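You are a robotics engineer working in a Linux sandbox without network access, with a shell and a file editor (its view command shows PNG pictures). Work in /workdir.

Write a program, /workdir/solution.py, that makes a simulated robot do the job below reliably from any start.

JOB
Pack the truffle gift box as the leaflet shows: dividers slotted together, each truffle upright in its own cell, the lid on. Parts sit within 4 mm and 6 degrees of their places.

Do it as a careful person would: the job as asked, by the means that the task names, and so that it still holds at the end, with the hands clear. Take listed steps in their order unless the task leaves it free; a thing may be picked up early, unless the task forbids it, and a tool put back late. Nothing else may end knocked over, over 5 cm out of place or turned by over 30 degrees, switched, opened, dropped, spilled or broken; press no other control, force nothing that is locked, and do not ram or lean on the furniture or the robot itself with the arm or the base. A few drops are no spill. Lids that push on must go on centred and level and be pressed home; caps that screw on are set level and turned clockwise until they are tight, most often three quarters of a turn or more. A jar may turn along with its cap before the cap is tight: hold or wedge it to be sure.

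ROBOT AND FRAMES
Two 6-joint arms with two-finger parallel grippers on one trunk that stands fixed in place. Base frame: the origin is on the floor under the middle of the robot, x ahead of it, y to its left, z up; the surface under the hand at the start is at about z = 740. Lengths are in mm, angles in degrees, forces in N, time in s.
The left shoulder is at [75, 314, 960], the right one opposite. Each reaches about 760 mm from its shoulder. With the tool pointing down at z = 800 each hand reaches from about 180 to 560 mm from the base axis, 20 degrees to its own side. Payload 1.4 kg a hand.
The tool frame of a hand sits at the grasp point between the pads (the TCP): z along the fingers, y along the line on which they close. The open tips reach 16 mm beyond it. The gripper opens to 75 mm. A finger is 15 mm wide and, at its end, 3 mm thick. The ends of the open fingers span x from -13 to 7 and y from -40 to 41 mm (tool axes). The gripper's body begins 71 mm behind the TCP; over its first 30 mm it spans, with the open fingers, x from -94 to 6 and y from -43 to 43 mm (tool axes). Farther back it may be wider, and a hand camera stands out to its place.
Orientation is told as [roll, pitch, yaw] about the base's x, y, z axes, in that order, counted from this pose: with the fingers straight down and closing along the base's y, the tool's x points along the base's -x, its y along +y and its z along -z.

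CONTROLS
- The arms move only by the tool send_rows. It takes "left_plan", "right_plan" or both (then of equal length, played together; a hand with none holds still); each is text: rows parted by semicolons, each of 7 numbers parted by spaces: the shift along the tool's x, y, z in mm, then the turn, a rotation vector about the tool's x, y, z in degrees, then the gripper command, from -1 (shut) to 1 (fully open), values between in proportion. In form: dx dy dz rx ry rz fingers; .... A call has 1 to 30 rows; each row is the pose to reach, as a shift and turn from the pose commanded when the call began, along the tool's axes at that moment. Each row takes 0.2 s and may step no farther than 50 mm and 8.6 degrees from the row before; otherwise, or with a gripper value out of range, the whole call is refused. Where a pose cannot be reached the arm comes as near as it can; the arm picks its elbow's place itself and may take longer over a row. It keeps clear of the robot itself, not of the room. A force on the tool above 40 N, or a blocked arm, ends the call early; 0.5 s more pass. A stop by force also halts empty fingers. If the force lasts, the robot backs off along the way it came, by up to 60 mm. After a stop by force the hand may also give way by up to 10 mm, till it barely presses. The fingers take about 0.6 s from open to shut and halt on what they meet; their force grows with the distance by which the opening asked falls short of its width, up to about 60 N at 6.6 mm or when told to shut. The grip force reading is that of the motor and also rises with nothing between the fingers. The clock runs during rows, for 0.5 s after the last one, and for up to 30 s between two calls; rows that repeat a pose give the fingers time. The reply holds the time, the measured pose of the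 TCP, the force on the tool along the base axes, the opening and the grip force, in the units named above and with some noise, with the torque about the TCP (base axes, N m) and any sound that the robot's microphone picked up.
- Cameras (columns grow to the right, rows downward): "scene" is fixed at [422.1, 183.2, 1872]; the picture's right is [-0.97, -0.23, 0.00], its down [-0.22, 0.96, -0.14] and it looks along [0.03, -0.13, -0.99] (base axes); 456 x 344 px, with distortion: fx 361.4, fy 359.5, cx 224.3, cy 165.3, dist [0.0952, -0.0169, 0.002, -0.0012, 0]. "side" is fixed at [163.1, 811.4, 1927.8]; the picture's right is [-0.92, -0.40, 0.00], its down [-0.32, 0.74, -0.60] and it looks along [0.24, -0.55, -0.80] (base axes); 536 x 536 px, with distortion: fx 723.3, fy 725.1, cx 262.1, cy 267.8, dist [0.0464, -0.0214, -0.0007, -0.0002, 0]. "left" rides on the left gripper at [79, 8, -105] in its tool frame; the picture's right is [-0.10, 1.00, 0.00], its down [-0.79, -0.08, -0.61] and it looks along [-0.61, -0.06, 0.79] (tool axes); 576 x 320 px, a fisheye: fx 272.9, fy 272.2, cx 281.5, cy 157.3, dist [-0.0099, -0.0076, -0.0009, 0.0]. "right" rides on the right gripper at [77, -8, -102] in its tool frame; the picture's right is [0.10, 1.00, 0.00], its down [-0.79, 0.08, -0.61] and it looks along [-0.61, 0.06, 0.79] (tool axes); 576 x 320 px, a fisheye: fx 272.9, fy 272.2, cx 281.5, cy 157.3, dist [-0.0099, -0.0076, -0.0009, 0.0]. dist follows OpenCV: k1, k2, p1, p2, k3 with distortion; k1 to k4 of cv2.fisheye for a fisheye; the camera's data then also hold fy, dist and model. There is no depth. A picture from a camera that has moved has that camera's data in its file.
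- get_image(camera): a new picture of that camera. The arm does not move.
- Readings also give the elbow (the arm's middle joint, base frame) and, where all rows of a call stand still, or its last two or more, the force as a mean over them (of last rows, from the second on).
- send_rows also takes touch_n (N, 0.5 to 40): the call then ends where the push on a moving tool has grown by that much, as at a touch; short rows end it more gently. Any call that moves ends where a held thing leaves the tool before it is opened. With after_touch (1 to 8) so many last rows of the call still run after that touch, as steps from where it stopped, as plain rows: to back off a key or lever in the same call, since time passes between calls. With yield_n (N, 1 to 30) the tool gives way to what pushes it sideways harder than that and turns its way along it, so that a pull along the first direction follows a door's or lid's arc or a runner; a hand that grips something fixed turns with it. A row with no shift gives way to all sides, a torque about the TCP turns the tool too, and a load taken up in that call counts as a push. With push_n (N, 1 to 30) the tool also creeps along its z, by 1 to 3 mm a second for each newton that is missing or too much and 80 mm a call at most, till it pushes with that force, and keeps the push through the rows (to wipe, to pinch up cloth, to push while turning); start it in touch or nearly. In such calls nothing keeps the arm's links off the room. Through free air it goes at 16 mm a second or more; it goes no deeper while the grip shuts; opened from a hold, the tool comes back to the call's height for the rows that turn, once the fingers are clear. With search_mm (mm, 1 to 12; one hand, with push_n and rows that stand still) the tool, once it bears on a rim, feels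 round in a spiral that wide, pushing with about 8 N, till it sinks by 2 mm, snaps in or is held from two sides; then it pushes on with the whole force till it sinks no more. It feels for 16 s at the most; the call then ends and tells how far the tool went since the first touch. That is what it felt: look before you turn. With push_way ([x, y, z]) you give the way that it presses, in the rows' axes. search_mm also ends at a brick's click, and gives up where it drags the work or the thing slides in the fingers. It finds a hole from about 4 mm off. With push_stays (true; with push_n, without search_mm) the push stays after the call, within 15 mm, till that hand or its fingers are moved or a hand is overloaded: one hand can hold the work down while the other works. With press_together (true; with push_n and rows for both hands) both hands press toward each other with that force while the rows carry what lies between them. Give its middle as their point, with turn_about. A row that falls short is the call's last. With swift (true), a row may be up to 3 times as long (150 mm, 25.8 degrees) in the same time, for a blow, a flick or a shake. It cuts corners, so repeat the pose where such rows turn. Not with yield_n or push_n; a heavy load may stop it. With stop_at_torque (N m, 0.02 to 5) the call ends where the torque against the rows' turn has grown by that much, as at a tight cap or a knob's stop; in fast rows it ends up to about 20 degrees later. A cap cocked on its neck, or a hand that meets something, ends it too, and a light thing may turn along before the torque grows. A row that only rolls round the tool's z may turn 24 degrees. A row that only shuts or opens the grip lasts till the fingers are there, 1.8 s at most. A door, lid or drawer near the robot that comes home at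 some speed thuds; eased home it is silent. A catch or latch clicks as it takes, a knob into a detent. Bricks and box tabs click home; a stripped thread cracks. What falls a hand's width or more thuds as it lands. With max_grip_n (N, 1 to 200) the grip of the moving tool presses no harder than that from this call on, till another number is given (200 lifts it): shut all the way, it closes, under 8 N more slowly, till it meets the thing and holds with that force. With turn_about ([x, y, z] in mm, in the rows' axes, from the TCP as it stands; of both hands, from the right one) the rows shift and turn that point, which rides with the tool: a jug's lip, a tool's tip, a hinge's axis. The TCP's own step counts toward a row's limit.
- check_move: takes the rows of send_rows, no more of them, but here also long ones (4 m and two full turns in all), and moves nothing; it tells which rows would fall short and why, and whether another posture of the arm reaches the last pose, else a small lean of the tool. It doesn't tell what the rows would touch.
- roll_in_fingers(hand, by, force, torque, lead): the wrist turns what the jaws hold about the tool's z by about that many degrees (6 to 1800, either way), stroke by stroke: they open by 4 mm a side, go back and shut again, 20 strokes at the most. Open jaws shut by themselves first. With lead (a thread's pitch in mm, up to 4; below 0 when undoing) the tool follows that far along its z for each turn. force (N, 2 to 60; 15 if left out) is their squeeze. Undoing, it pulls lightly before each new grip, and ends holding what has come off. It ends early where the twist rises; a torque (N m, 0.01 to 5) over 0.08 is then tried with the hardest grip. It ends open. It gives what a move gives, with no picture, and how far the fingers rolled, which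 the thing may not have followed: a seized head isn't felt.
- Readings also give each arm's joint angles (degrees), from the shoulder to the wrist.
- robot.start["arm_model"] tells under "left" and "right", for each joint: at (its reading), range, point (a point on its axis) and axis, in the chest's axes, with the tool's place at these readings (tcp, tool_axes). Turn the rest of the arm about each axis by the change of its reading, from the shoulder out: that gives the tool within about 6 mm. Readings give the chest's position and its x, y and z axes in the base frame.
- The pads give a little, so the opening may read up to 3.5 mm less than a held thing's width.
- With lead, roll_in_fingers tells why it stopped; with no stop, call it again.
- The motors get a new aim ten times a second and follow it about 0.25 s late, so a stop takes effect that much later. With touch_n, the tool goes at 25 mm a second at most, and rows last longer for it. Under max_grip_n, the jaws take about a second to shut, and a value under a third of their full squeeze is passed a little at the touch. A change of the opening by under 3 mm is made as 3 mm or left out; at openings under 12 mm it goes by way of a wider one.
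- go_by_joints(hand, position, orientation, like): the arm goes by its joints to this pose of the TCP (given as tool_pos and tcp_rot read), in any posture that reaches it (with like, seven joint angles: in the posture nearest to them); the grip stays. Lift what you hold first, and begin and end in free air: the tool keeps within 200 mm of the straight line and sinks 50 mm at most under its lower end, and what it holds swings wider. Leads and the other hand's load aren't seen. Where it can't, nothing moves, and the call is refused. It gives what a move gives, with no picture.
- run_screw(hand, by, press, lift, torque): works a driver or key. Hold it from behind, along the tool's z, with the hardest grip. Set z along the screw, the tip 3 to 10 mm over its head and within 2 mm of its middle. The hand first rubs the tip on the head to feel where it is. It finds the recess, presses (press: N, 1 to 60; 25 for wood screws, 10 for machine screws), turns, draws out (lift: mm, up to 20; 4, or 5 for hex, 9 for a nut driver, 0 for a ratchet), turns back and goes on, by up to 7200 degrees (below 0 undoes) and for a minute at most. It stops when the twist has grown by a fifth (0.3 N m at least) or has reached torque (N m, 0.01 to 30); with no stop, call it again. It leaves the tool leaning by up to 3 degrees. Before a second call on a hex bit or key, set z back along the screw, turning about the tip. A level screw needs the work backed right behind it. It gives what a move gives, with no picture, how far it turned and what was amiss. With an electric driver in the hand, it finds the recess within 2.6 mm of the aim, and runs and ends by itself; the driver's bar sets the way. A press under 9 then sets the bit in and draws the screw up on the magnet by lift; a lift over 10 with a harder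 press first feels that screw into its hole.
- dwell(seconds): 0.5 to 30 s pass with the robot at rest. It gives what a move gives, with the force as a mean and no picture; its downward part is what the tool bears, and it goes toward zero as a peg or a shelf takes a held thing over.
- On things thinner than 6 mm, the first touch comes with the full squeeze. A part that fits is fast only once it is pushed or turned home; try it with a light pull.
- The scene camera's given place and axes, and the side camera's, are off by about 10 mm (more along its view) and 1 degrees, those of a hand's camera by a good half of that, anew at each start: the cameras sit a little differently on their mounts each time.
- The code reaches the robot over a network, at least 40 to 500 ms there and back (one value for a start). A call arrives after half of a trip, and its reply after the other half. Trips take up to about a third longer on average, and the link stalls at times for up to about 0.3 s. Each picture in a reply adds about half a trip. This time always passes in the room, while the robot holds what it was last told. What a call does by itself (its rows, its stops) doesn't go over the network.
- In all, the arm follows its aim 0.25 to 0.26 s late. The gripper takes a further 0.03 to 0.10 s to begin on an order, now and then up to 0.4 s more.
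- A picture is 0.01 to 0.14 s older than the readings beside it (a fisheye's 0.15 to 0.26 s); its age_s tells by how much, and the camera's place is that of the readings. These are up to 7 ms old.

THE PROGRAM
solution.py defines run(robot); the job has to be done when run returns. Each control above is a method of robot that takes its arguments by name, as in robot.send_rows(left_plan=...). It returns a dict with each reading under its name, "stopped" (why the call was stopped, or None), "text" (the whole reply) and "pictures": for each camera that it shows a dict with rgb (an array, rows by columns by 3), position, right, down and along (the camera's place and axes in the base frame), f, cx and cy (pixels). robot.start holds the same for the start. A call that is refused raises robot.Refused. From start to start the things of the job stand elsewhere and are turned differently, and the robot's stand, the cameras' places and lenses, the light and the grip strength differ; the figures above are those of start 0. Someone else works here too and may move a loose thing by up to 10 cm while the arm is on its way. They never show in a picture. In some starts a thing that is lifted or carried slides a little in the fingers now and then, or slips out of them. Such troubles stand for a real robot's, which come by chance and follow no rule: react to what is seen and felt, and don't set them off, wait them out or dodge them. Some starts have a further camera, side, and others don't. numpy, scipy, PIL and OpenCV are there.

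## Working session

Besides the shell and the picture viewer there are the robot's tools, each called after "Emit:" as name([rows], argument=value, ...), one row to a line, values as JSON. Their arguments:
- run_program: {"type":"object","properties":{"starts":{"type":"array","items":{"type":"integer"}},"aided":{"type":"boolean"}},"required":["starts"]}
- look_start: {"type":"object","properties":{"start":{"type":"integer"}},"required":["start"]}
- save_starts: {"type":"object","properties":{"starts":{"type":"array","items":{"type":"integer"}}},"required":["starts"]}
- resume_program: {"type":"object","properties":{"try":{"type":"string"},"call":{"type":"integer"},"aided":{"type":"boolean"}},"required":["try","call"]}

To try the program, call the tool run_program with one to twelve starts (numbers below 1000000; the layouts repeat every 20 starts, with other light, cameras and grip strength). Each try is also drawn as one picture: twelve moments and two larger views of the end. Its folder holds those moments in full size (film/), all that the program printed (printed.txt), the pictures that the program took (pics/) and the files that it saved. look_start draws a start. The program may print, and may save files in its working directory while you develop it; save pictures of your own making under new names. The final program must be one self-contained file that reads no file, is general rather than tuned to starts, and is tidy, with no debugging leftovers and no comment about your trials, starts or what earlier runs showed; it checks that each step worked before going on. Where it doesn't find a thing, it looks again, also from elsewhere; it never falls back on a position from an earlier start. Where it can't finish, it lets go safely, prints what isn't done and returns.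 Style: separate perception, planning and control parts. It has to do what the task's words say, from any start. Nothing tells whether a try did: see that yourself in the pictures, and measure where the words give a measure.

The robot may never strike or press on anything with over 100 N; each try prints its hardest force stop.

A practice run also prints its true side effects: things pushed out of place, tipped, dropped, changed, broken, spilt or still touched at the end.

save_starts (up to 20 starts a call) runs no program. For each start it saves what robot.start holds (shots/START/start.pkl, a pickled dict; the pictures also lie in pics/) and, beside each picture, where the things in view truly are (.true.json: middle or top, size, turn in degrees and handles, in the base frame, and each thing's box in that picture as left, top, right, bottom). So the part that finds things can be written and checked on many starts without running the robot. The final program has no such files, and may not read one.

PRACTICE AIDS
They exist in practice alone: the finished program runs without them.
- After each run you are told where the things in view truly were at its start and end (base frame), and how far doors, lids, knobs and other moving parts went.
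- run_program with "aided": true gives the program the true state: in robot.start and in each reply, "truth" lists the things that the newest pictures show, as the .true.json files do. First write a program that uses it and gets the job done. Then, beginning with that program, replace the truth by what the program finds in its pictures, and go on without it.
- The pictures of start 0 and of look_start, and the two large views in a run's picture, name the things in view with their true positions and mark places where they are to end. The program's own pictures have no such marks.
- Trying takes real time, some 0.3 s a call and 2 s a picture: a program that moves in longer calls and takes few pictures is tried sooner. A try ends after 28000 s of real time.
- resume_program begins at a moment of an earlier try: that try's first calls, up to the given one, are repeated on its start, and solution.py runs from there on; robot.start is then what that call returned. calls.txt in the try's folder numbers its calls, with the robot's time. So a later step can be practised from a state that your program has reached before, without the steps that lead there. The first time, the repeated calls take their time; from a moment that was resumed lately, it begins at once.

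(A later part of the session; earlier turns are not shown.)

```bash
cd /workdir; cat src/25_shapes.py
```

```text
# ======================================================================
# The things of the job, each in its own frame: origin under its middle, x along it
# ======================================================================

TABLE_Z = 740.0
TRAY_SIZE = np.array([154.8, 124.6, 8.0])       # half length, half width, height
BOX_SIZE = np.array([88.5, 67.5, 39.0])
BOX_WALL = 5.0
RIB_TOP = 27.0
CELL = 42.0
LID_SIZE = np.array([93.4, 72.7, 13.5])
LID_SKIRT = 9.0
KNOB_RADIUS, KNOB_FOOT, KNOB_TOP = 11.8, 22.0, 36.0
CARD_HEIGHT, CARD_THICKNESS = 22.0, 2.0
STEEPEST = 56.0                                # a card that leans farther lies: no finger gets behind its top
GOLD_BLOOM = 0.6                               # how much thicker a card looks in pictures
TRUFFLE_RADIUS, TRUFFLE_MIDDLE = 14.8, 15.2
CUP_FOOT, CUP_RIM, CUP_HEIGHT = 11.0, 14.5, 13.0
FINGERTIP = 16.0


class Edges:
    """Sample points on edges, with each edge's direction and the way to its brighter side, if known."""

    def __init__(self, points=(), tangents=(), brighter=(0, 0, 0)):
        self.points = np.reshape(np.asarray(points, float), (-1, 3))
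        self.tangents = np.reshape(np.asarray(tangents, float), (-1, 3))
        self.brighter = np.zeros_like(self.points) + brighter

    @staticmethod
    def line(corners, spacing=3.0, brighter=(0, 0, 0)):
        edges = Edges()
        corners = np.asarray(corners, float)
        for a, b in zip(corners[:-1], corners[1:]):
            count = max(1, int(round(np.linalg.norm(b - a) / spacing)))
            shares = (np.arange(count)[:, None] + 0.5) / count
            edges += Edges(a + shares * (b - a), np.tile(unit(b - a), (count, 1)), brighter)
        return edges

    @staticmethod
    def rectangle(x, y, z, inside=0, spacing=3.0):
        """A level rectangle; inside is 1 where it is brighter within, -1 where darker."""
        edges = Edges.line([(-x, -y, z), (x, -y, z), (x, y, z), (-x, y, z), (-x, -y, z)], spacing)
        return Edges(edges.points, edges.tangents, inside * np.cross(UP, edges.tangents))

    def __add__(self, other):
        return Edges(np.vstack([self.points, other.points]), np.vstack([self.tangents, other.tangents]),
                     np.vstack([self.brighter, other.brighter]))

    def __getitem__(self, chosen):
        return Edges(self.points[chosen], self.tangents[chosen], self.brighter[chosen])

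    def __len__(self):
        return len(self.points)

    def moved(self, T):
        return Edges(apply(T, self.points), rotate(T, self.tangents), rotate(T, self.brighter))

    def facing(self, eye):
        """The same edges, directed so that their normals in a picture point to the brighter side."""
        side = (np.cross(self.points - eye, self.tangents) * self.brighter).sum(1)
        return Edges(self.points, np.where(side[:, None] < 0, -self.tangents, self.tangents), self.brighter)

    @property
    def signed(self):
        return self.brighter.any(1)


class Shape:
    """A thing's edges, and the blocks that make up its body."""

    def __init__(self, edges, blocks):
        self.edges, self.blocks = edges, blocks

    def outline(self, eye):
        return self.edges

    def hides(self, points, eye):
        hidden = np.zeros(len(points), bool)
        ray = np.where(np.abs(points - eye) < 1e-9, 1e-9, points - eye)
        for low, high in self.blocks:
            a, b = (np.add(low, 0.15) - eye) / ray, (np.add(high, -0.15) - eye) / ray
            enters, leaves = np.minimum(a, b).max(1), np.maximum(a, b).min(1)
            hidden |= (enters < leaves) & (enters < 1) & (leaves > 0)
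        return hidden


def block(x, y, foot, top):
    return (-x, -y, foot), (x, y, top)


def walls(x, y, thickness, top):
    u, v = x - thickness, y - thickness
    return [((-x, -y, 0), (x, -v, top)), ((-x, v, 0), (x, y, top)), ((-x, -y, 0), (-u, y, top)), ((u, -y, 0), (x, y, top))]


def uprights(x, y, foot, top, spacing=3.0):
    return sum((Edges.line([(s * x, t * y, foot), (s * x, t * y, top)], spacing) for s in (1, -1) for t in (1, -1)), Edges())


class Tray(Shape):
    def __init__(self):
        x, y, z = TRAY_SIZE
        super().__init__(Edges.rectangle(x, y, z - 0.6, 1, 6), [block(x, y, 0, z - 0.6)])

    def outline(self, eye):
        outward = np.cross(self.edges.tangents, UP)
        near = ((eye - self.edges.points) * outward).sum(1) > 0
        return self.edges[~near] + self.edges[near].moved(shift(z=1.5 - TRAY_SIZE[2]))


class Box(Shape):
    def __init__(self):
        x, y, z = BOX_SIZE
        u, v = x - BOX_WALL, y - BOX_WALL
        edges = (Edges.rectangle(x, y, z) + Edges.rectangle(u, v, z, -1) + Edges.rectangle(u, v, BOX_WALL, 0, 5)
                 + Edges.rectangle(x, y, 0, 1, 4) + uprights(x, y, 0, z) + uprights(u, v, BOX_WALL, z))
        for end in (u - 3, 3 - u):
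            for middle in (CELL / 2, -CELL / 2):
                for side in (1, -1):
                    rib = [(end, middle + 1.6 * side, h) for h in (BOX_WALL + 2, RIB_TOP - 3)]
                    edges += Edges.line(rib, 3, (0, side, 0))
        super().__init__(edges, walls(x, y, BOX_WALL, z) + [block(x, y, 0, BOX_WALL)])


class Divider(Shape):
    def __init__(self, length, slots, slots_up):
        self.half = length / 2
        y, top = CARD_THICKNESS / 2, CARD_HEIGHT
        whole = [(-self.half, self.half)]
        slot_sides = [slot + side for slot in slots for side in (-2.5, 2.5)]
        self.stretches = stops = np.sort([*whole[0]] + slot_sides).reshape(-1, 2)
        self.tops = sum((Edges.line([(a, 0, top), (b, 0, top)]) for a, b in (stops if slots_up else whole)), Edges())
        self.notches = np.array([(slot, 0, top - 5 if slots_up else 5) for slot in slots])
        self.feet = sum((Edges.line([(a, 0, 0), (b, 0, 0)]) for a, b in (whole if slots_up else stops)), Edges())
        super().__init__(Edges(), [block(self.half, y, 0, top)])

    def outline(self, eye):
        edges = Edges()
        for side in np.array([0.5, -0.5]) * (CARD_THICKNESS + GOLD_BLOOM):
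            shows = eye[1] / side > 1
            line = self.feet if shows else self.tops
            edges += Edges(line.points + (0, side, 0), line.tangents, (0, -side, 0))
            for end in (self.half, -self.half):
                if shows != (eye[0] / end > 1) and abs(eye[1]) > 0.15 * eye[2]:
                    edges += Edges.line([(end, side, 1), (end, side, CARD_HEIGHT - 1)], 2.5, (-end, 0, 0))
        for end in (self.half, -self.half) if abs(eye[1]) < 0.2 * eye[2] else ():
            z = 0 if eye[0] / end > 1 else CARD_HEIGHT
            edges += Edges.line([(end, -0.3, z), (end, 0.3, z)], 0.12, (-end, 0, 0))
        return edges


class Dropped(Divider):
    """A divider that may lean or lie, and so may be seen from any side."""

    def __init__(self, divider):
        self.half, self.blocks = divider.half, divider.blocks

    def outline(self, eye):
        middle = np.array([0, 0, CARD_HEIGHT / 2])
        half = middle + (self.half, (CARD_THICKNESS + GOLD_BLOOM) / 2, 0)
        edges = Edges()
        for along, s, t in product((0, 2), (1, -1), (1, -1)):
            rim, face, length = s * np.eye(3)[2 - along], t * np.eye(3)[1], half * np.eye(3)[along]
            corner = middle + half * (rim + face)
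            if ((eye - corner) @ rim > 0) != ((eye - corner) @ face > 0):
                edges += Edges.line([corner - length, corner + length], 1.5 if along else 4, -rim - face)
        return edges


class Seated(Shape):
    """A divider in the box, where its bright top shows best."""

    def __init__(self, divider):
        y = (CARD_THICKNESS + GOLD_BLOOM) / 2
        lines = [Edges.line([(a, side * y, CARD_HEIGHT), (b, side * y, CARD_HEIGHT)], 3, (0, -side, 0))
                 for a, b in divider.stretches for side in (1, -1)]
        super().__init__(sum(lines, Edges()), divider.blocks)


class Lid(Shape):
    def __init__(self, see_through=False):
        x, y, z = LID_SIZE
        frame, bar = 15.4, 10.0
        pane = (x - frame - bar) / 2
        edges = Edges.rectangle(x, y, z, 1) + Edges.rectangle(x, y, 0, 0, 5) + uprights(x, y, 0, z)
        for side in (1, -1):
            edges += Edges.rectangle(pane, y - frame, z).moved(shift(side * (bar + pane)))
        panes_out = walls(x, y, frame, z) + [block(bar, y, LID_SKIRT, z)]
        super().__init__(edges, (panes_out if see_through else [block(x, y, 0, z)]) + [block(9, 9, z, KNOB_TOP - 1)])

    def outline(self, eye):
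        across = unit(np.cross(eye, UP)) * KNOB_RADIUS
        sides = [Edges.line([side * across + (0, 0, z) for z in (KNOB_FOOT, KNOB_TOP - 3)], 2) for side in (1, -1)]
        return sum(sides, self.edges)


class Truffle(Shape):
    """A ball in a cup, with its top along the axis. However it lies, its frame stays level under the ball's middle."""

    CENTRE = np.array([0, 0, TRUFFLE_MIDDLE])

    def __init__(self, axis=UP):
        self.axis = axis
        self.stance = pose(self.CENTRE, rot(unit(np.cross(UP, axis)) * np.degrees(np.arccos(axis[2])))) @ pose(-self.CENTRE)
        super().__init__(Edges(), [block(x, y, 0, 2 * TRUFFLE_MIDDLE) for x, y in ((14, 7), (11, 11), (7, 14))])

    @staticmethod
    def rims(centres, eye, count):
        """Points and tangents round the outlines of balls, lowest point first."""
        ray = centres[..., None, :] - eye
        share = TRUFFLE_RADIUS / np.linalg.norm(ray, axis=-1, keepdims=True)
        across = unit(np.cross(ray, [0.01, 0.02, 1]))
        down = np.cross(unit(ray), across)
        angles = np.linspace(0, 2 * np.pi, count, endpoint=False)[:, None]
        outward = np.cos(angles) * down + np.sin(angles) * across
        points = centres[..., None, :] - ray * share ** 2 + outward * TRUFFLE_RADIUS * np.sqrt(1 - share ** 2)
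        return points, np.cross(unit(ray), outward)

    @staticmethod
    def cups(feet, eye, count):
        """Points and tangents along the near side of standing cups, at their feet and at their rims."""
        angles = np.arctan2(*(eye - feet).T[1::-1])[:, None] + np.linspace(-1, 1, count)
        outward = np.stack([np.cos(angles), np.sin(angles), 0 * angles], -1)
        points = feet[:, None] + np.hstack([CUP_FOOT * outward, CUP_RIM * outward + (0, 0, CUP_HEIGHT)])
        return points, np.cross(UP, np.hstack([outward, outward]))

    def outline(self, eye):
        return self._upright_outline(apply(inverse(self.stance), eye)).moved(self.stance)

    def _upright_outline(self, eye):
        ball = Edges(*self.rims(self.CENTRE, eye, 44))
        edges = ball[ball.points[:, 2] > TRUFFLE_MIDDLE - 1]
        flare = (CUP_RIM - CUP_FOOT) / CUP_HEIGHT
        steepness = (CUP_FOOT + flare * eye[2]) / max(np.hypot(*eye[:2]), 1e-6)
        if abs(steepness) > 0.8:
            return edges
        angles = np.arctan2(eye[1], eye[0]) + np.linspace(-1, 1, 11) * np.arccos(steepness)
        outward = np.stack([np.cos(angles), np.sin(angles), 0 * angles], 1)
        along = np.cross(UP, outward)
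        foot, rim = CUP_FOOT * outward, CUP_RIM * outward + (0, 0, CUP_HEIGHT)
        bottom = Edges(foot, along, outward).moved(turn(z=0 if eye[2] > 0 else 180))
        edges += bottom + Edges(rim, along, UP)[1:-1]
        return sum((Edges.line([foot[k], rim[k]], 2.5, outward[k]) for k in (0, -1)), edges)

    def hides(self, points, eye):
        ray = points - eye
        along = np.clip(((self.CENTRE - eye) * ray).sum(1) / (ray * ray).sum(1), 0, 1)
        return np.linalg.norm(eye + along[:, None] * ray - self.CENTRE, axis=1) < TRUFFLE_RADIUS - 0.2


TRAY, BOX, LID, LID_FRAME, TRUFFLE = Tray(), Box(), Lid(), Lid(see_through=True), Truffle()
AIR = Shape(Edges(), [])   # for a site that shows nothing: there the hand goes by its readings
TOPPLED = [Truffle(rot([0, 0, yaw]) @ rot([0, 75, 0]) @ UP) for yaw in range(0, 360, 15)]
LONG_DIVIDER = Divider(166.0, (-CELL, 0.0, CELL), slots_up=True)
SHORT_DIVIDER = Divider(122.0, (-CELL / 2, CELL / 2), slots_up=False)
LONG_SEATED, SHORT_SEATED = Seated(LONG_DIVIDER), Seated(SHORT_DIVIDER)
CELLS = [pose((u * CELL, v * CELL, BOX_WALL)) for u in (-1.5, -0.5, 0.5, 1.5) for v in (-1, 0, 1)]
UPRIGHT = {"long divider": LONG_DIVIDER, "short divider": SHORT_DIVIDER}
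SEATED = {"long divider": LONG_SEATED, "short divider": SHORT_SEATED}


def visible_edges(parts, eye, others=()):
    """The edges of the parts, (shape, pose) each, that neither they nor the others hide from the eye.

    Edges that point at the eye don't show, nor does gold card against gold card.
    """
    edges = sum((shape.outline(apply(inverse(T), eye)).moved(T) for shape, T in parts), Edges())
    edges = edges[np.abs((unit(edges.points - eye) * edges.tangents).sum(1)) < 0.95]
    for shape, T in list(parts) + list(others):
        back = inverse(T)
        edges = edges[~shape.hides(apply(back, edges.points), apply(back, eye))]
        if isinstance(shape, Divider) and isinstance(parts[0][0], Divider):
            backdrop = eye + 2 * (edges.points - 2 * unit(edges.brighter) - eye)
            edges = edges[~shape.hides(apply(back, backdrop), apply(back, eye))]
    return edges.facing(eye)


def finger_edges(opening):
    """The fingers' outline as their camera sees it, in the tool frame."""
    lines = [[(6, 2.3, 16), (6, 0.7, 16)], [(6, 3.2, 14.5), (6.3, 7.2, -9.7)], [(6.4, 8, -12.6), (6.7, 17.7, -37)]]
    if opening > 30:
        lines.append([(-10, 0.15, 12.5), (-43, 1.75, -26.8)])
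    return sum((Edges.line([(x, side * (y + opening / 2), z) for x, y, z in line], 1.6)
                for line in lines for side in (1, -1)), Edges())


def hand_hulls(opening):
    """Convex pieces that cover the gripper, in the tool frame."""
    knuckle = [(6.4, 0, -11), (6.4, 7.5, -11), (-30, 1, -11), (-30, 7.5, -11)]
    pieces = [knuckle + [(6, 0, 16), (6, 3, 16), (-7, 0, 16), (-7, 3, 16)],
              knuckle + [(7, 0, -70), (7, 27, -58), (7, 27, -72), (-80, 3, -70), (-80, 25, -72), (-54, 2, -40)]]
    hulls = [[(x, side * (y + opening / 2), z) for x, y, z in piece] for piece in pieces for side in (1, -1)]
    return hulls + [[(x, y, z) for x in (8, -40, -94) for y in (-46, -15, 15, 46) for z in (-66, -100)]]


def hand_points(opening):
    """Points all over the gripper and its camera, in the tool frame."""
    camera = [(x, y, z) for x in (55, 100) for y in (-28, 28) for z in (-88, -125)]
    shares = np.linspace(0, 0.5, 4)[:, None, None, None]
    hulls = map(np.array, hand_hulls(opening) + [camera])
    return np.vstack([(hull + shares * (hull[:, None] - hull)).reshape(-1, 3) for hull in hulls])
```

```bash
cd /workdir; cat src/80_job.py
```

```text
class Packer:
    """The job, step by step. A step that runs into trouble is begun again after a fresh look round."""

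    TRIES = 5

    def __init__(self, robot):
        self.robot = robot
        self.left, self.right = self.arms = [Arm(robot, hand) for hand in ("left", "right")]
        self.box, self.lid = Site("box", BOX), Site("lid", LID)
        self.trays = {arm: Site(arm.hand + " tray", TRAY) for arm in self.arms}
        self.box_at_hand = self.troubled = False
        self.taken = None   # for the card under way: its arm, itself, and what else stood on its tray
        self.reopenings = 0
        self.steps = self.plan()

    def plan(self):
        """The steps, as (name, function, its arguments)."""
        return ([("wake the %s arm" % arm.hand, wake, arm) for arm in (self.right, self.left)]
                + [("find the box, the lid and the trays", self.take_overview)]
                + [("calibrate the %s arm" % arm.hand, self.calibrate, arm) for arm in self.arms]
                + [("place a " + kind, self.place_card, kind, place) for kind, place in DIVIDERS]
                + [("place a %s truffle" % kind, self.place_truffle, kind, place) for kind, place in TRUFFLES]
                + [("push the %s tray back" % arm.hand, self.tidy, arm) for arm in self.arms]
                + self.plan_closing())

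    def plan_closing(self):
        return [("check the truffles", self.inspect), ("match the arms", self.match), ("put the lid on", self.close_box),
                ("check the truffles under the lid", self.inspect_closed)]

    def work(self):
        """Goes through the steps, and returns the names of those that aren't done."""
        undone = []
        while self.steps:
            checkpoint(self)
            name, step, *arguments = self.steps[0]
            if not any(self.attempt(name, step, arguments) for _ in range(self.TRIES)):
                if self.carrier or step not in (self.tidy, self.inspect, self.match):
                    break
                undone.append(name)
            self.steps.pop(0)
        return undone + [name for name, *_ in self.steps]

    def attempt(self, name, step, arguments):
        try:
            if self.troubled:
                self.recover()
            step(*arguments)
            self.troubled = False
        except Trouble as trouble:
            print("Trouble (%s): %s" % (name, trouble))
            note("TROUBLE", name, trouble)
            self.troubled = True
        return not self.troubled

    @property
    def carrier(self):
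        """The arm that holds something, if any."""
        return next((arm for arm in self.arms if arm.load), None)

    def use(self, arm):
        """Gives the work space to this arm."""
        for other in self.arms:
            if other is not arm:
                other.park()
        return arm

    def recover(self):
        """Clears the hands, and forgets what may have changed."""
        for arm in self.arms:
            if not arm.load and arm.asked_opening < 14:
                arm.fingers(arm.opening + 4 if arm.opening > 16 else 16)
            arm.park()
            if arm.load:
                check_load(arm, arm.eye.view())
            self.trays[arm].things = []
        self.box_at_hand = False
        self.take_overview()

    def take_overview(self):
        """Finds the sites with the fixed cameras."""
        for arm in self.arms:
            arm.park()
        sites = {"box": self.box, "lid": self.lid, "left": self.trays[self.left], "right": self.trays[self.right]}
        for camera in ("scene", "side", "scene"):
            if sites and camera in self.robot.start["pictures"]:
                for name, found in overview(View(self.robot.get_image(camera=camera)["pictures"][camera])).items():
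                    if found is not None and name in sites:
                        sites.pop(name).take_hint(found)
        for site in sites.values():
            if site.pose is None:
                raise Trouble("can't find the " + site.name)

    def bring_box(self):
        """Makes sure that the box stands at the work place."""
        for _ in range(4):
            if self.box_at_hand:
                return
            arm = self.use(self.right if self.left.load else self.left)
            find(arm, self.box)
            self.box_at_hand = at_work_place(self.box, 32, 14)
            if not self.box_at_hand:
                fetch_box(arm, self.box)
        raise Trouble("the box doesn't come along")

    def calibrate(self, arm):
        self.bring_box()
        calibrate(self.use(arm), self.box)

    def choose(self, kind):
        """The nearest loose part of this kind, and the arm that has it on its tray."""
        def choices():
            return [(arm, thing) for arm, tray in self.trays.items() for thing in tray.things if thing.kind == kind]

        for arm in sorted(self.arms, key=lambda arm: len(self.trays[arm].things)):
            if not choices():
                survey(self.use(arm), self.trays[arm], self.box, self.lid)
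        if not choices():
            raise Trouble("can't find a " + kind)
        return min(choices(), key=lambda choice: self.trays[choice[0]].distance(choice[1]))

    def packed(self, kind, place):
        upright = [thing for thing in self.box.things if thing.kind == kind and thing.shape not in TOPPLED]
        return next((thing for thing in upright if np.linalg.norm((thing.place - place)[:3, 3]) < 12), None)

    def rescue(self, arm, site, truffle):
        tray = self.trays[arm]
        rescue(self.use(arm), site, truffle, tray, [self.box, self.lid, *self.trays.values()])
        survey(arm, tray, self.box, self.lid)

    def gather_strays(self):
        """Takes stock of the box, and brings truffles that have gone astray in or near it to a tray."""
        arm = self.use(self.left)
        for _ in range(4):
            survey_box(self.box, look_into(arm, self.box, ROUND_BOX), self.trays.values())
            packed = [self.packed(kind, place) for kind, place in TRUFFLES]
            strays = [truffle for truffle in self.box.truffles if truffle not in packed]
            note("strays", tell(self.box), len(strays))
            if not strays:
                return
            if not self.trays[arm].things:
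                survey(arm, self.trays[arm], self.box, self.lid)
            self.rescue(arm, self.box, max(strays, key=lambda truffle: truffle.place[2, 3]))

    def ready_truffle(self, kind):
        """Like choose. A truffle that lies, or stands where the hand has no room, is looked at again and then set right."""
        for looks in range(5):
            arm, truffle = self.choose(kind)
            if is_ready(arm, self.trays[arm], truffle, self.box):
                return arm, truffle
            if looks:
                self.rescue(arm, self.trays[arm], truffle)
            else:
                survey(self.use(arm), self.trays[arm], self.box, self.lid)
        raise Trouble("can't stand a %s up" % kind)

    def pick_card(self, kind):
        """Takes up the card that was taken last, if it has gone astray, and otherwise the next one from its tray."""
        if self.taken and self.taken[1].source:
            arm, _, left_on_tray = self.taken
            self.trays[arm].things = left_on_tray
            site, card = seek_card(self.use(arm), self.trays[arm], self.box, kind)
            if abs(lean_of(card.place)) > STEEPEST:
                take_lying_card(arm, site, card, self.trays[arm], self.box)
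            else:
                take_card(arm, site, card)
        else:
            arm, card = self.choose(kind)
            self.taken = arm, card, [thing for thing in self.trays[arm].things if thing is not card]
            pull_tray(self.use(arm), self.trays[arm], card)
            take_card(arm, self.trays[arm], card)

    def place_card(self, kind, place):
        """Brings a divider from its tray to its place in the box, unless it is there."""
        self.bring_box()
        if self.troubled and not self.carrier and not self.packed(kind, place):
            find_seated(self.box, look_into(self.use(self.left), self.box), kind, place)
        if not self.packed(kind, place):
            if not self.carrier:
                self.pick_card(kind)
            if isinstance(self.carrier.load.shape, Dropped):
                hand_over(*sorted(self.arms, key=lambda arm: arm.load is None), self.box)
            set_card(self.use(self.carrier), self.box, facing_on(self.box, place, -45 * self.carrier.side))
        self.taken = None

    def place_truffle(self, kind, place):
        """The same for a truffle."""
        if self.carrier and self.carrier.load.kind != kind:
            put_back(self.carrier)
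        self.bring_box()
        if self.troubled and not self.carrier and not self.packed(kind, place):
            self.gather_strays()
        if not self.packed(kind, place):
            arm, truffle = (self.carrier, self.carrier.load) if self.carrier else self.ready_truffle(kind)
            place = facing_on(self.box, place, -45 * arm.side)
            if not self.use(arm).load:
                take_truffle(arm, self.trays[arm], truffle, place)
            set_truffle(arm, self.box, place)

    def tidy(self, arm):
        tray = self.trays[arm]
        if tray.home is not None:
            return_tray(self.use(arm), tray)

    def inspect(self):
        """Looks at all truffles once more, and sets right those that are missing or off their places."""
        for _ in range(4):
            for kind, place in TRUFFLES:
                self.place_truffle(kind, place)
            views = look_into(self.use(self.left), self.box)
            for _, place in TRUFFLES:
                check_cell(self.box, views, place)
            parts = [(self.packed(kind, place), place) for kind, place in TRUFFLES]
            note("inspect", *["%+.1f,%+.1f" % tuple(t.place[:2, 3] - p[:2, 3]) if t else None for t, p in parts])
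            if not all(truffle for truffle, _ in parts):
                raise Trouble("a truffle is missing from its cell")
            askew = [(truffle, place) for truffle, place in parts if apart(truffle.place, place) > TOLERANCE]
            if not askew:
                return
            for truffle, cell in askew:
                centre_truffle(self.left, self.box, truffle, cell)
        raise Trouble("a truffle stays off its place")

    def match(self):
        self.bring_box()
        self.right.attend(self.lid)   # so that the lid's site keeps the corrections as they are now
        watch_box(self.left, self.box)
        match_arms(self.right, self.left, self.box)

    @property
    def lid_is_over_box(self):
        return apart(self.lid.pose, self.box.last_seen) < BOX_SIZE[1]

    def close_box(self):
        arm, watcher = self.right, self.left
        if not arm.load:
            if self.lid_is_over_box:
                self.box.pose, self.lid.pose = self.box.last_seen, at_height(self.lid.pose, TABLE_Z + WINDOW)
                watch_box(watcher, self.box)
                if is_closed(watcher, self.box):
                    return
            find(self.use(arm), self.lid)
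            take_lid(arm, self.lid)
        self.bring_box()
        watch_box(watcher, self.box)
        see_box(watcher, self.box)
        set_lid(arm, watcher, self.box)

    def inspect_closed(self):
        """The box may have had a jolt while the lid went on: then it is opened, and the last steps are done anew."""
        if jolted_truffles(self.use(self.left), self.box):
            if self.reopenings == 2:
                raise Trouble("a truffle stays off its place")
            print("Truffles have shifted under the lid.")
            self.reopenings += 1
            self.lid.pose = self.box.pose @ lid_seat(self.box)
            self.steps += [("take the lid off again", self.open_box)] + self.plan_closing()

    def open_box(self):
        """Takes the lid back to where it lay, unless it slips off elsewhere."""
        arm = self.use(self.right)
        if not arm.load and self.lid_is_over_box:
            on_box = Site("lid", LID)   # a site of its own, since the arm's errors differ there
            on_box.pose, on_box.home = at_height(self.lid.pose, lid_seat(self.box)[2, 3] + TABLE_Z), self.lid.home
            arm.attend(self.box)
            find(arm, on_box)
            take_lid(arm, on_box)
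        if arm.load:
            self.lid.pose, arm.load.source = self.lid.home, self.lid
            put_back(arm)

    def withdraw(self):
        for arm in sorted(self.arms, key=lambda arm: arm.load is not None):
            with suppress(Trouble):
                if arm.load:
                    put_back(arm)
            with suppress(Trouble):
                arm.let_go(max(arm.opening + 3, 16) if arm.asked_opening < 14 else arm.asked_opening)
                arm.park()


def run(robot):
    packer = Packer(robot)
    undone = packer.work()
    packer.withdraw()
    for name in undone:
        print("Not done:", name)
```

```bash
cd /workdir; cat src/45_eye.py; grep -n "^def \|^class \|^    def " src/70_skills.py src/55_plan.py src/60_arm.py
```

```text
class Thing:
    """A loose part; place is its pose on the site where it stands, held that in the tool frame."""

    def __init__(self, kind, shape, place):
        self.kind, self.shape, self.place = kind, shape, place
        self.held = self.source = None


class Site:
    """A tray, the box or the lid, with the things that stand on or in it."""

    def __init__(self, name, shape):
        self.name, self.shape, self.things = name, shape, []
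        self.pose = self.last_seen = self.home = None
        self.surveys = 0

    def take_hint(self, found):
        """Takes a rough new pose, unless it only confirms the old one or lies farther off than anything gets pushed."""
        if self.pose is None:
            self.pose = found
        elif self.shape is not LID and self.last_seen is not None and apart(self.last_seen, found) > 160:
            return
        elif apart(self.pose, found) > 25 or abs(wrap(heading(self.pose) - heading(found), 180)) > 6:
            self.pose = facing(found, heading(self.pose))

    def distance(self, thing):
        """How far ahead of the robot the thing stands."""
        return (self.pose @ thing.place)[0, 3]

    def parts(self, without=None):
        return [(thing.shape, thing.place) for thing in self.things if thing is not without]

    @property
    def truffles(self):
        return [thing for thing in self.things if isinstance(thing.shape, Truffle)]

    def hides(self, points, eye, without=None):
        return np.any([shape.hides(apply(inverse(T), points), apply(inverse(T), eye))
                       for shape, T in [(self.shape, np.eye(4))] + self.parts(without)], 0)

    def sights(self, view, eye, placer, others):
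        """The edges by which the site is found. Loose cards only hide others: their places are less sure."""
        parts, sights = [(self.shape, np.eye(4))] + self.parts(), []
        for channel in {view.suited_to(shape): None for shape, _ in parts if not isinstance(shape, Divider)}:
            own = [part for part in parts if view.suited_to(part[0]) is channel]
            rest = [part for part in parts if view.suited_to(part[0]) is not channel]
            sights.append((channel, visible_edges(own, eye, rest + list(others)), placer))
        return sights

    def align(self, view):
        """Corrects the view's pose by all that is listed on the site."""
        back = inverse(view.pose)
        sights = self.sights(view, view.pose[:3, 3], lambda x: back @ twist(x), [])
        fit = Fit(sights, (3, 3, 2.5, 0.5, 0.5, 1), slack=1.75).search(draws=1000)
        note("align", fit.support, fit.x)
        view.pose = inverse(back @ twist(fit.x))

    def fit(self, thing, views, spread=(2, 2, 1)):
        """Fits the thing's place to the views; returns how much of its outline they confirm.

        The spread is (along, across, turn). A card may also lean; its top is what counts.
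        """
        others = self.parts(thing) + [(self.shape, np.eye(4))]
        top, free = shift(z=CARD_HEIGHT - 4), np.eye(6)[[0, 1, 5, 3]]
        spread = np.array([*spread, 2.0]) * ((1, 1, 0.001, 0.001) if isinstance(thing.shape, Truffle) else 1)

        def placed(x):
            return thing.place @ top @ twist(x @ free) @ inverse(top)

        def prepared(x):
            T = placed(x)
            sights = [(view.suited_to(thing.shape),
                       visible_edges([(thing.shape, T)], view.pose[:3, 3], others).moved(inverse(T)),
                       lambda x, back=inverse(view.pose): back @ placed(x)) for view in views]
            return Fit(sights, spread, x, slack=1.3)

        fit = prepared(np.zeros(4))
        fit = fit.search(draws=600, finalists=3) if max(spread) > 2 else fit.refine((4, 3))
        fit = prepared(fit.x).refine((3, 2))
        note("fit", thing.kind, fit.support, fit.x, fit=fit if len(views) == 1 else None)
        if fit.support > 0.4:
            thing.place = thing.place @ planar(fit.x)
        return fit.support


# How far a look may correct (the site's shift, its turn, the hand's height, its lean).
NEAR, FAR, UNKNOWN = (4, 1.5, 2.5, 0.7), (35, 10, 4, 1), (18, 4, 5, 3.5)


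class Eye:
    """The camera on one hand. What it sees of a site also corrects that hand's height and lean."""

    def __init__(self, robot, arm):
        self.robot, self.arm = robot, arm
        first = View(robot.start["pictures"][arm.hand])
        self.mount = self.told_mount = inverse(arm.read_pose) @ first.pose
        self.grey = first.grey

    def picture(self):
        view = View(self.robot.get_image(camera=self.arm.hand)["pictures"][self.arm.hand])
        self.arm.read_pose = view.pose @ inverse(self.told_mount)
        return view

    def fit_mount(self, shots):
        """Finds how the camera sits from pictures of the fingers, (view, opening) each."""
        back = inverse(self.mount)
        fit = Fit([(view, finger_edges(opening), lambda x: twist(x) @ back) for view, opening in shots],
                  (4, 4, 8, 0.6, 0.6, 0.6)).search()
        note("mount", self.arm.hand, fit.support, fit.x)
        if fit.support > 0.7:
            self.mount = inverse(twist(fit.x) @ back)
        return fit.support > 0.7

    def view(self):
        """A picture with the gripper left out, posed in the tool frame."""
        view = self.picture()
        for hull in hand_hulls(self.arm.opening):
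            view.hide(apply(inverse(self.mount), hull), 3)
        view.pose = self.mount
        return view

    def look(self, site, spreads=(NEAR, FAR), covers=(), keep=True, least=0.42):
        """Takes a picture and finds the site in it; returns the view, posed in the site's frame, or None.

        covers lists what else hides a part of the site, as (shape, pose in the site's frame).
        A hand that presses on something is bent: then don't keep the corrections.
        """
        view = self.view()
        hand, back, start, load = self.arm.pose, inverse(self.mount), site.pose, self.arm.load

        def change(x):
            return x[..., 3:] @ np.eye(6)[[2, 3, 4]]

        def placer(x):
            return back @ inverse(displaced(hand, change(x))) @ start @ planar(x)

        def prepared(x, spread):
            camera = inverse(placer(x))
            others = list(covers) + ([(load.shape, camera @ back @ load.held)] if load else [])
            return Fit(site.sights(view, camera[:3, 3], placer, others), np.array(spread)[[0, 0, 1, 2, 3, 3]],
                       x, slack=1.75 if site.shape is TRAY else 1.0)

        best = None
        for spread in spreads:
            x = prepared(np.zeros(6), spread).search(draws=int(np.clip(250 * spread[0], 800, 9000))).x
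            fit = prepared(x, spread).refine((3, 2))
            if best is None or fit.support > best.support + 0.03:
                best = fit
            if best.support > 0.7 and np.all(np.abs(best.x) < 2.2 * best.spread):
                break
        note("locate", self.arm.hand, site.name, best.support, best.x, fit=best)
        if best.support < least and site.shape is not AIR:
            return None
        view.pose, view.grey = inverse(placer(best.x)), self.grey
        if keep:
            site.pose = site.last_seen = start @ planar(best.x)
            self.arm.correct(change(best.x))
        return view

    def hand_in(self, view):
        """The tool's pose in the frame that the view is posed in."""
        return view.pose @ inverse(self.mount)

    def in_hand(self, view, shape, guess, *spreads):
        """The pose of the held thing in the tool frame, or None if it isn't there."""
        start = inverse(self.mount) @ guess
        edges = visible_edges([(shape, np.eye(4))], inverse(start)[:3, 3])
        best = None
        for spread in spreads:
            fit = Fit([(view, edges, lambda x: start @ twist(x))], spread).search(draws=500 * spread[0], finalists=12)
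            if best is None or fit.support > best.support + 0.05:
                best = fit
            if best.support > 0.75:
                break
        note("in_hand", best.support, best.x, fit=best)
        return guess @ twist(best.x) if best.support > 0.45 else None

    def card_in_hand(self, view, shape, guess):
        """The same for a card, which shows edge on: where its gold ends tells how it lies lengthwise."""
        offsets, width = np.arange(-16, 20, 0.25), 12
        line = apply(inverse(self.mount) @ guess, np.outer(offsets - shape.half, (1, 0, 0)))
        at = view.pixels(line)
        gold = np.convolve(view.golden.colours(at)[:, 0] - DULL, np.ones(width) / width, "same")
        rise = (np.roll(gold, -width // 2) - np.roll(gold, width // 2)) * view.shows(at)
        end = width + rise[width:-width].argmax()
        note("card", offsets[end], rise[end], np.median(gold[end:]))
        level = np.median(gold[end:])
        if level < 15:
            return None
        return guess @ shift(offsets[end]) if rise[end] > 0.55 * level else guess

    def learn(self, site, sightings):
        """Fits the arm's errors to sightings of the site: (pose read, the site's pose in the tool frame) each."""
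        arm, start = self.arm, site.pose

        def misfit(x):
            arm.set_errors(x[:3], x[3:6])
            hands = [arm.true_pose(read) for read, _ in sightings]
            seen = [start @ planar(x[6:]) @ inverse(relative) for _, relative in sightings]
            drift = np.mean([hand[:3, 3] - read[:3, 3] for hand, (read, _) in zip(hands, sightings)], 0)
            return np.concatenate([difference(a, b) / (1, 1, 1.5, 0.3, 0.3, 0.3) for a, b in zip(hands, seen)]
                                  + [x[:3] / 4, drift / (1, 1, 10)])

        x = least_squares(misfit, np.zeros(9), x_scale=(1, 1, 1, 3, 3, 3, 3, 3, 1), ftol=1e-4).x
        worst = np.abs(misfit(x)).max()
        note("learn", arm.hand, x, float(worst))
        site.pose = start @ planar(x[6:])
        return worst < 4
src/70_skills.py:3:def wake(arm):
src/70_skills.py:17:def find(arm, site):
src/70_skills.py:29:def hover_over(arm, site, plan_grip, heights, opening):
src/70_skills.py:43:def fetch_box(arm, box):
src/70_skills.py:56:def calibrate(arm, box):
src/70_skills.py:69:def look_round(arm, site, stances, spot=np.eye(4)):
src/70_skills.py:82:def next_stances(tray):
src/70_skills.py:87:def survey(arm, tray, box, lid):
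src/70_skills.py:96:def seek_card(arm, tray, box, kind):
src/70_skills.py:109:def aim_at(arm, site, thing, grip, heights, opening):
src/70_skills.py:121:def pull_tray(arm, tray, wanted):
src/70_skills.py:123:    def reach_with(card, way, spare):
src/70_skills.py:151:def return_tray(arm, tray):
src/70_skills.py:169:def see_box(arm, box, **options):
src/70_skills.py:177:def offset(arm, box, place, **options):
src/70_skills.py:184:def check_grip(arm):
src/70_skills.py:193:def check_load(arm, view):
src/70_skills.py:207:def put_back(arm):
src/70_skills.py:218:def straddle_card(arm, site, card):
src/70_skills.py:229:def take_card(arm, site, card):
src/70_skills.py:236:def take_lying_card(arm, site, card, tray, box):
src/70_skills.py:251:def hand_over(giver, taker, box):
src/70_skills.py:275:def carry_over(arm, box, place):
src/70_skills.py:286:def level_card(arm, box, rest, press):
src/70_skills.py:303:def skew(card, miss):
src/70_skills.py:308:def line_up_card(arm, box, hover):
src/70_skills.py:328:def regrip_card(arm, box, place, height):
src/70_skills.py:338:def slot_card(arm, box, place):
src/70_skills.py:356:def set_card(arm, box, place):
src/70_skills.py:372:def take_truffle(arm, tray, truffle, cell):
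src/70_skills.py:394:def steer(arm, box, tool, within, tries):
src/70_skills.py:406:def enter_cell(arm, box, tool):
src/70_skills.py:414:def set_truffle(arm, box, place):
src/70_skills.py:434:def centre_truffle(arm, box, truffle, cell):
src/70_skills.py:448:def look_into(arm, box, viewpoints=INTO_CELLS):
src/70_skills.py:457:def take_stray(arm, site, truffle, grip):
src/70_skills.py:474:def take_out(arm, box, truffle, cell):
src/70_skills.py:490:def rescue(arm, site, truffle, tray, sites):
src/70_skills.py:510:def take_lid(arm, site):
src/70_skills.py:527:def watch_box(arm, box):
src/70_skills.py:533:def match_arms(arm, watcher, box):
src/70_skills.py:543:def see_lid(watcher, box, guess, spread=(2, 2, 2, 1, 1, 1)):
src/70_skills.py:554:def is_seated(lid, seat):
src/70_skills.py:559:def is_closed(watcher, box):
src/70_skills.py:565:def set_lid(arm, watcher, box):
src/70_skills.py:567:    def moved(lid, goal, spread=(2, 2, 2, 1, 1, 1), touching=False):
src/70_skills.py:602:def jolted_truffles(arm, box):
src/55_plan.py:40:def parking_pose(side):
src/55_plan.py:44:def at_work_place(box, within, turned):
src/55_plan.py:48:def bearing(arm, T):
src/55_plan.py:53:def facing(T, direction):
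src/55_plan.py:58:def facing_on(site, place, direction):
src/55_plan.py:62:def tips_at(point, yaw=0.0, pitch=0.0, roll=0.0):
src/55_plan.py:67:def least_lean(arm, make, most=45):
src/55_plan.py:72:def viewpoint(arm, T, ahead, aside, height, yaw=0.0, pitch=10.0):
src/55_plan.py:78:def watching_pose(arm, box):
src/55_plan.py:84:def lidding_pose(box):
src/55_plan.py:89:def wall_grip(arm, end, depth):
src/55_plan.py:95:def card_grip(card, along=0.0, depth=9.0, pitch=0.0, roll=0.0):
src/55_plan.py:100:def card_pinch(shape, roll=0.0):
src/55_plan.py:106:def card_rest(shape, place):
src/55_plan.py:114:def centred(held, point):
src/55_plan.py:119:def at_height(T, z):
src/55_plan.py:123:def truffle_grip(cell):
src/55_plan.py:130:def clearance(points, parts):
src/55_plan.py:139:def obstacles(sites, goal):
src/55_plan.py:145:def facing_arm(arm, T):
src/55_plan.py:149:def is_ready(arm, tray, truffle, box):
src/55_plan.py:157:def stray_grip(yaw, pitch, roll=0.0):
src/55_plan.py:161:def righting_grips(arm, T, axis, parts):
src/55_plan.py:166:    def tilt_left(grip, pitch):
src/55_plan.py:184:def meeting_place(giver, box, lean=20.0, short=0.0):
src/55_plan.py:191:def edge_pinch(arm, site, card, box, parts):
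src/55_plan.py:209:def free_spot(arm, tray, grip, parts):
src/55_plan.py:221:def centring_pinch(arm, box, truffle, cell):
src/55_plan.py:237:def lid_seat(box):
src/55_plan.py:241:def knob_grip(arm, places):
src/60_arm.py:7:class Trouble(Exception):
src/60_arm.py:11:class Arm:
src/60_arm.py:17:    def __init__(self, robot, hand):
src/60_arm.py:28:    def _take(self, reply):
src/60_arm.py:35:    def _call(self, control, **arguments):
src/60_arm.py:41:    def set_errors(self, wrist, drift):
src/60_arm.py:46:    def attend(self, site):
src/60_arm.py:52:    def correct(self, change):
src/60_arm.py:56:    def true_pose(self, read):
src/60_arm.py:60:    def joints_for(self, T):
src/60_arm.py:64:    def reaches(self, T, spare=12.0):
src/60_arm.py:70:    def pose(self):
src/60_arm.py:74:    def goal(self):
src/60_arm.py:78:    def swing_to(self, goal):
src/60_arm.py:85:    def _path(self, goals, step):
src/60_arm.py:108:    def move(self, *goals, step=35.0, opening=None, rest=2, touching=False, **options):
src/60_arm.py:138:    def settle(self, goal, within=0.7, tries=4):
src/60_arm.py:146:    def rise(self, by, **options):
src/60_arm.py:149:    def steered_to(self, goal):
src/60_arm.py:153:    def sink(self, most):
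src/60_arm.py:161:    def fingers(self, opening, rest=3, **options):
src/60_arm.py:164:    def shut(self, force):
src/60_arm.py:170:    def grip(self, site, thing, force):
src/60_arm.py:176:    def let_go(self, opening):
src/60_arm.py:180:    def park(self):
src/60_arm.py:186:    def see(self, site, *spreads, **options):
src/60_arm.py:198:    def carrying_to(self, place):
```

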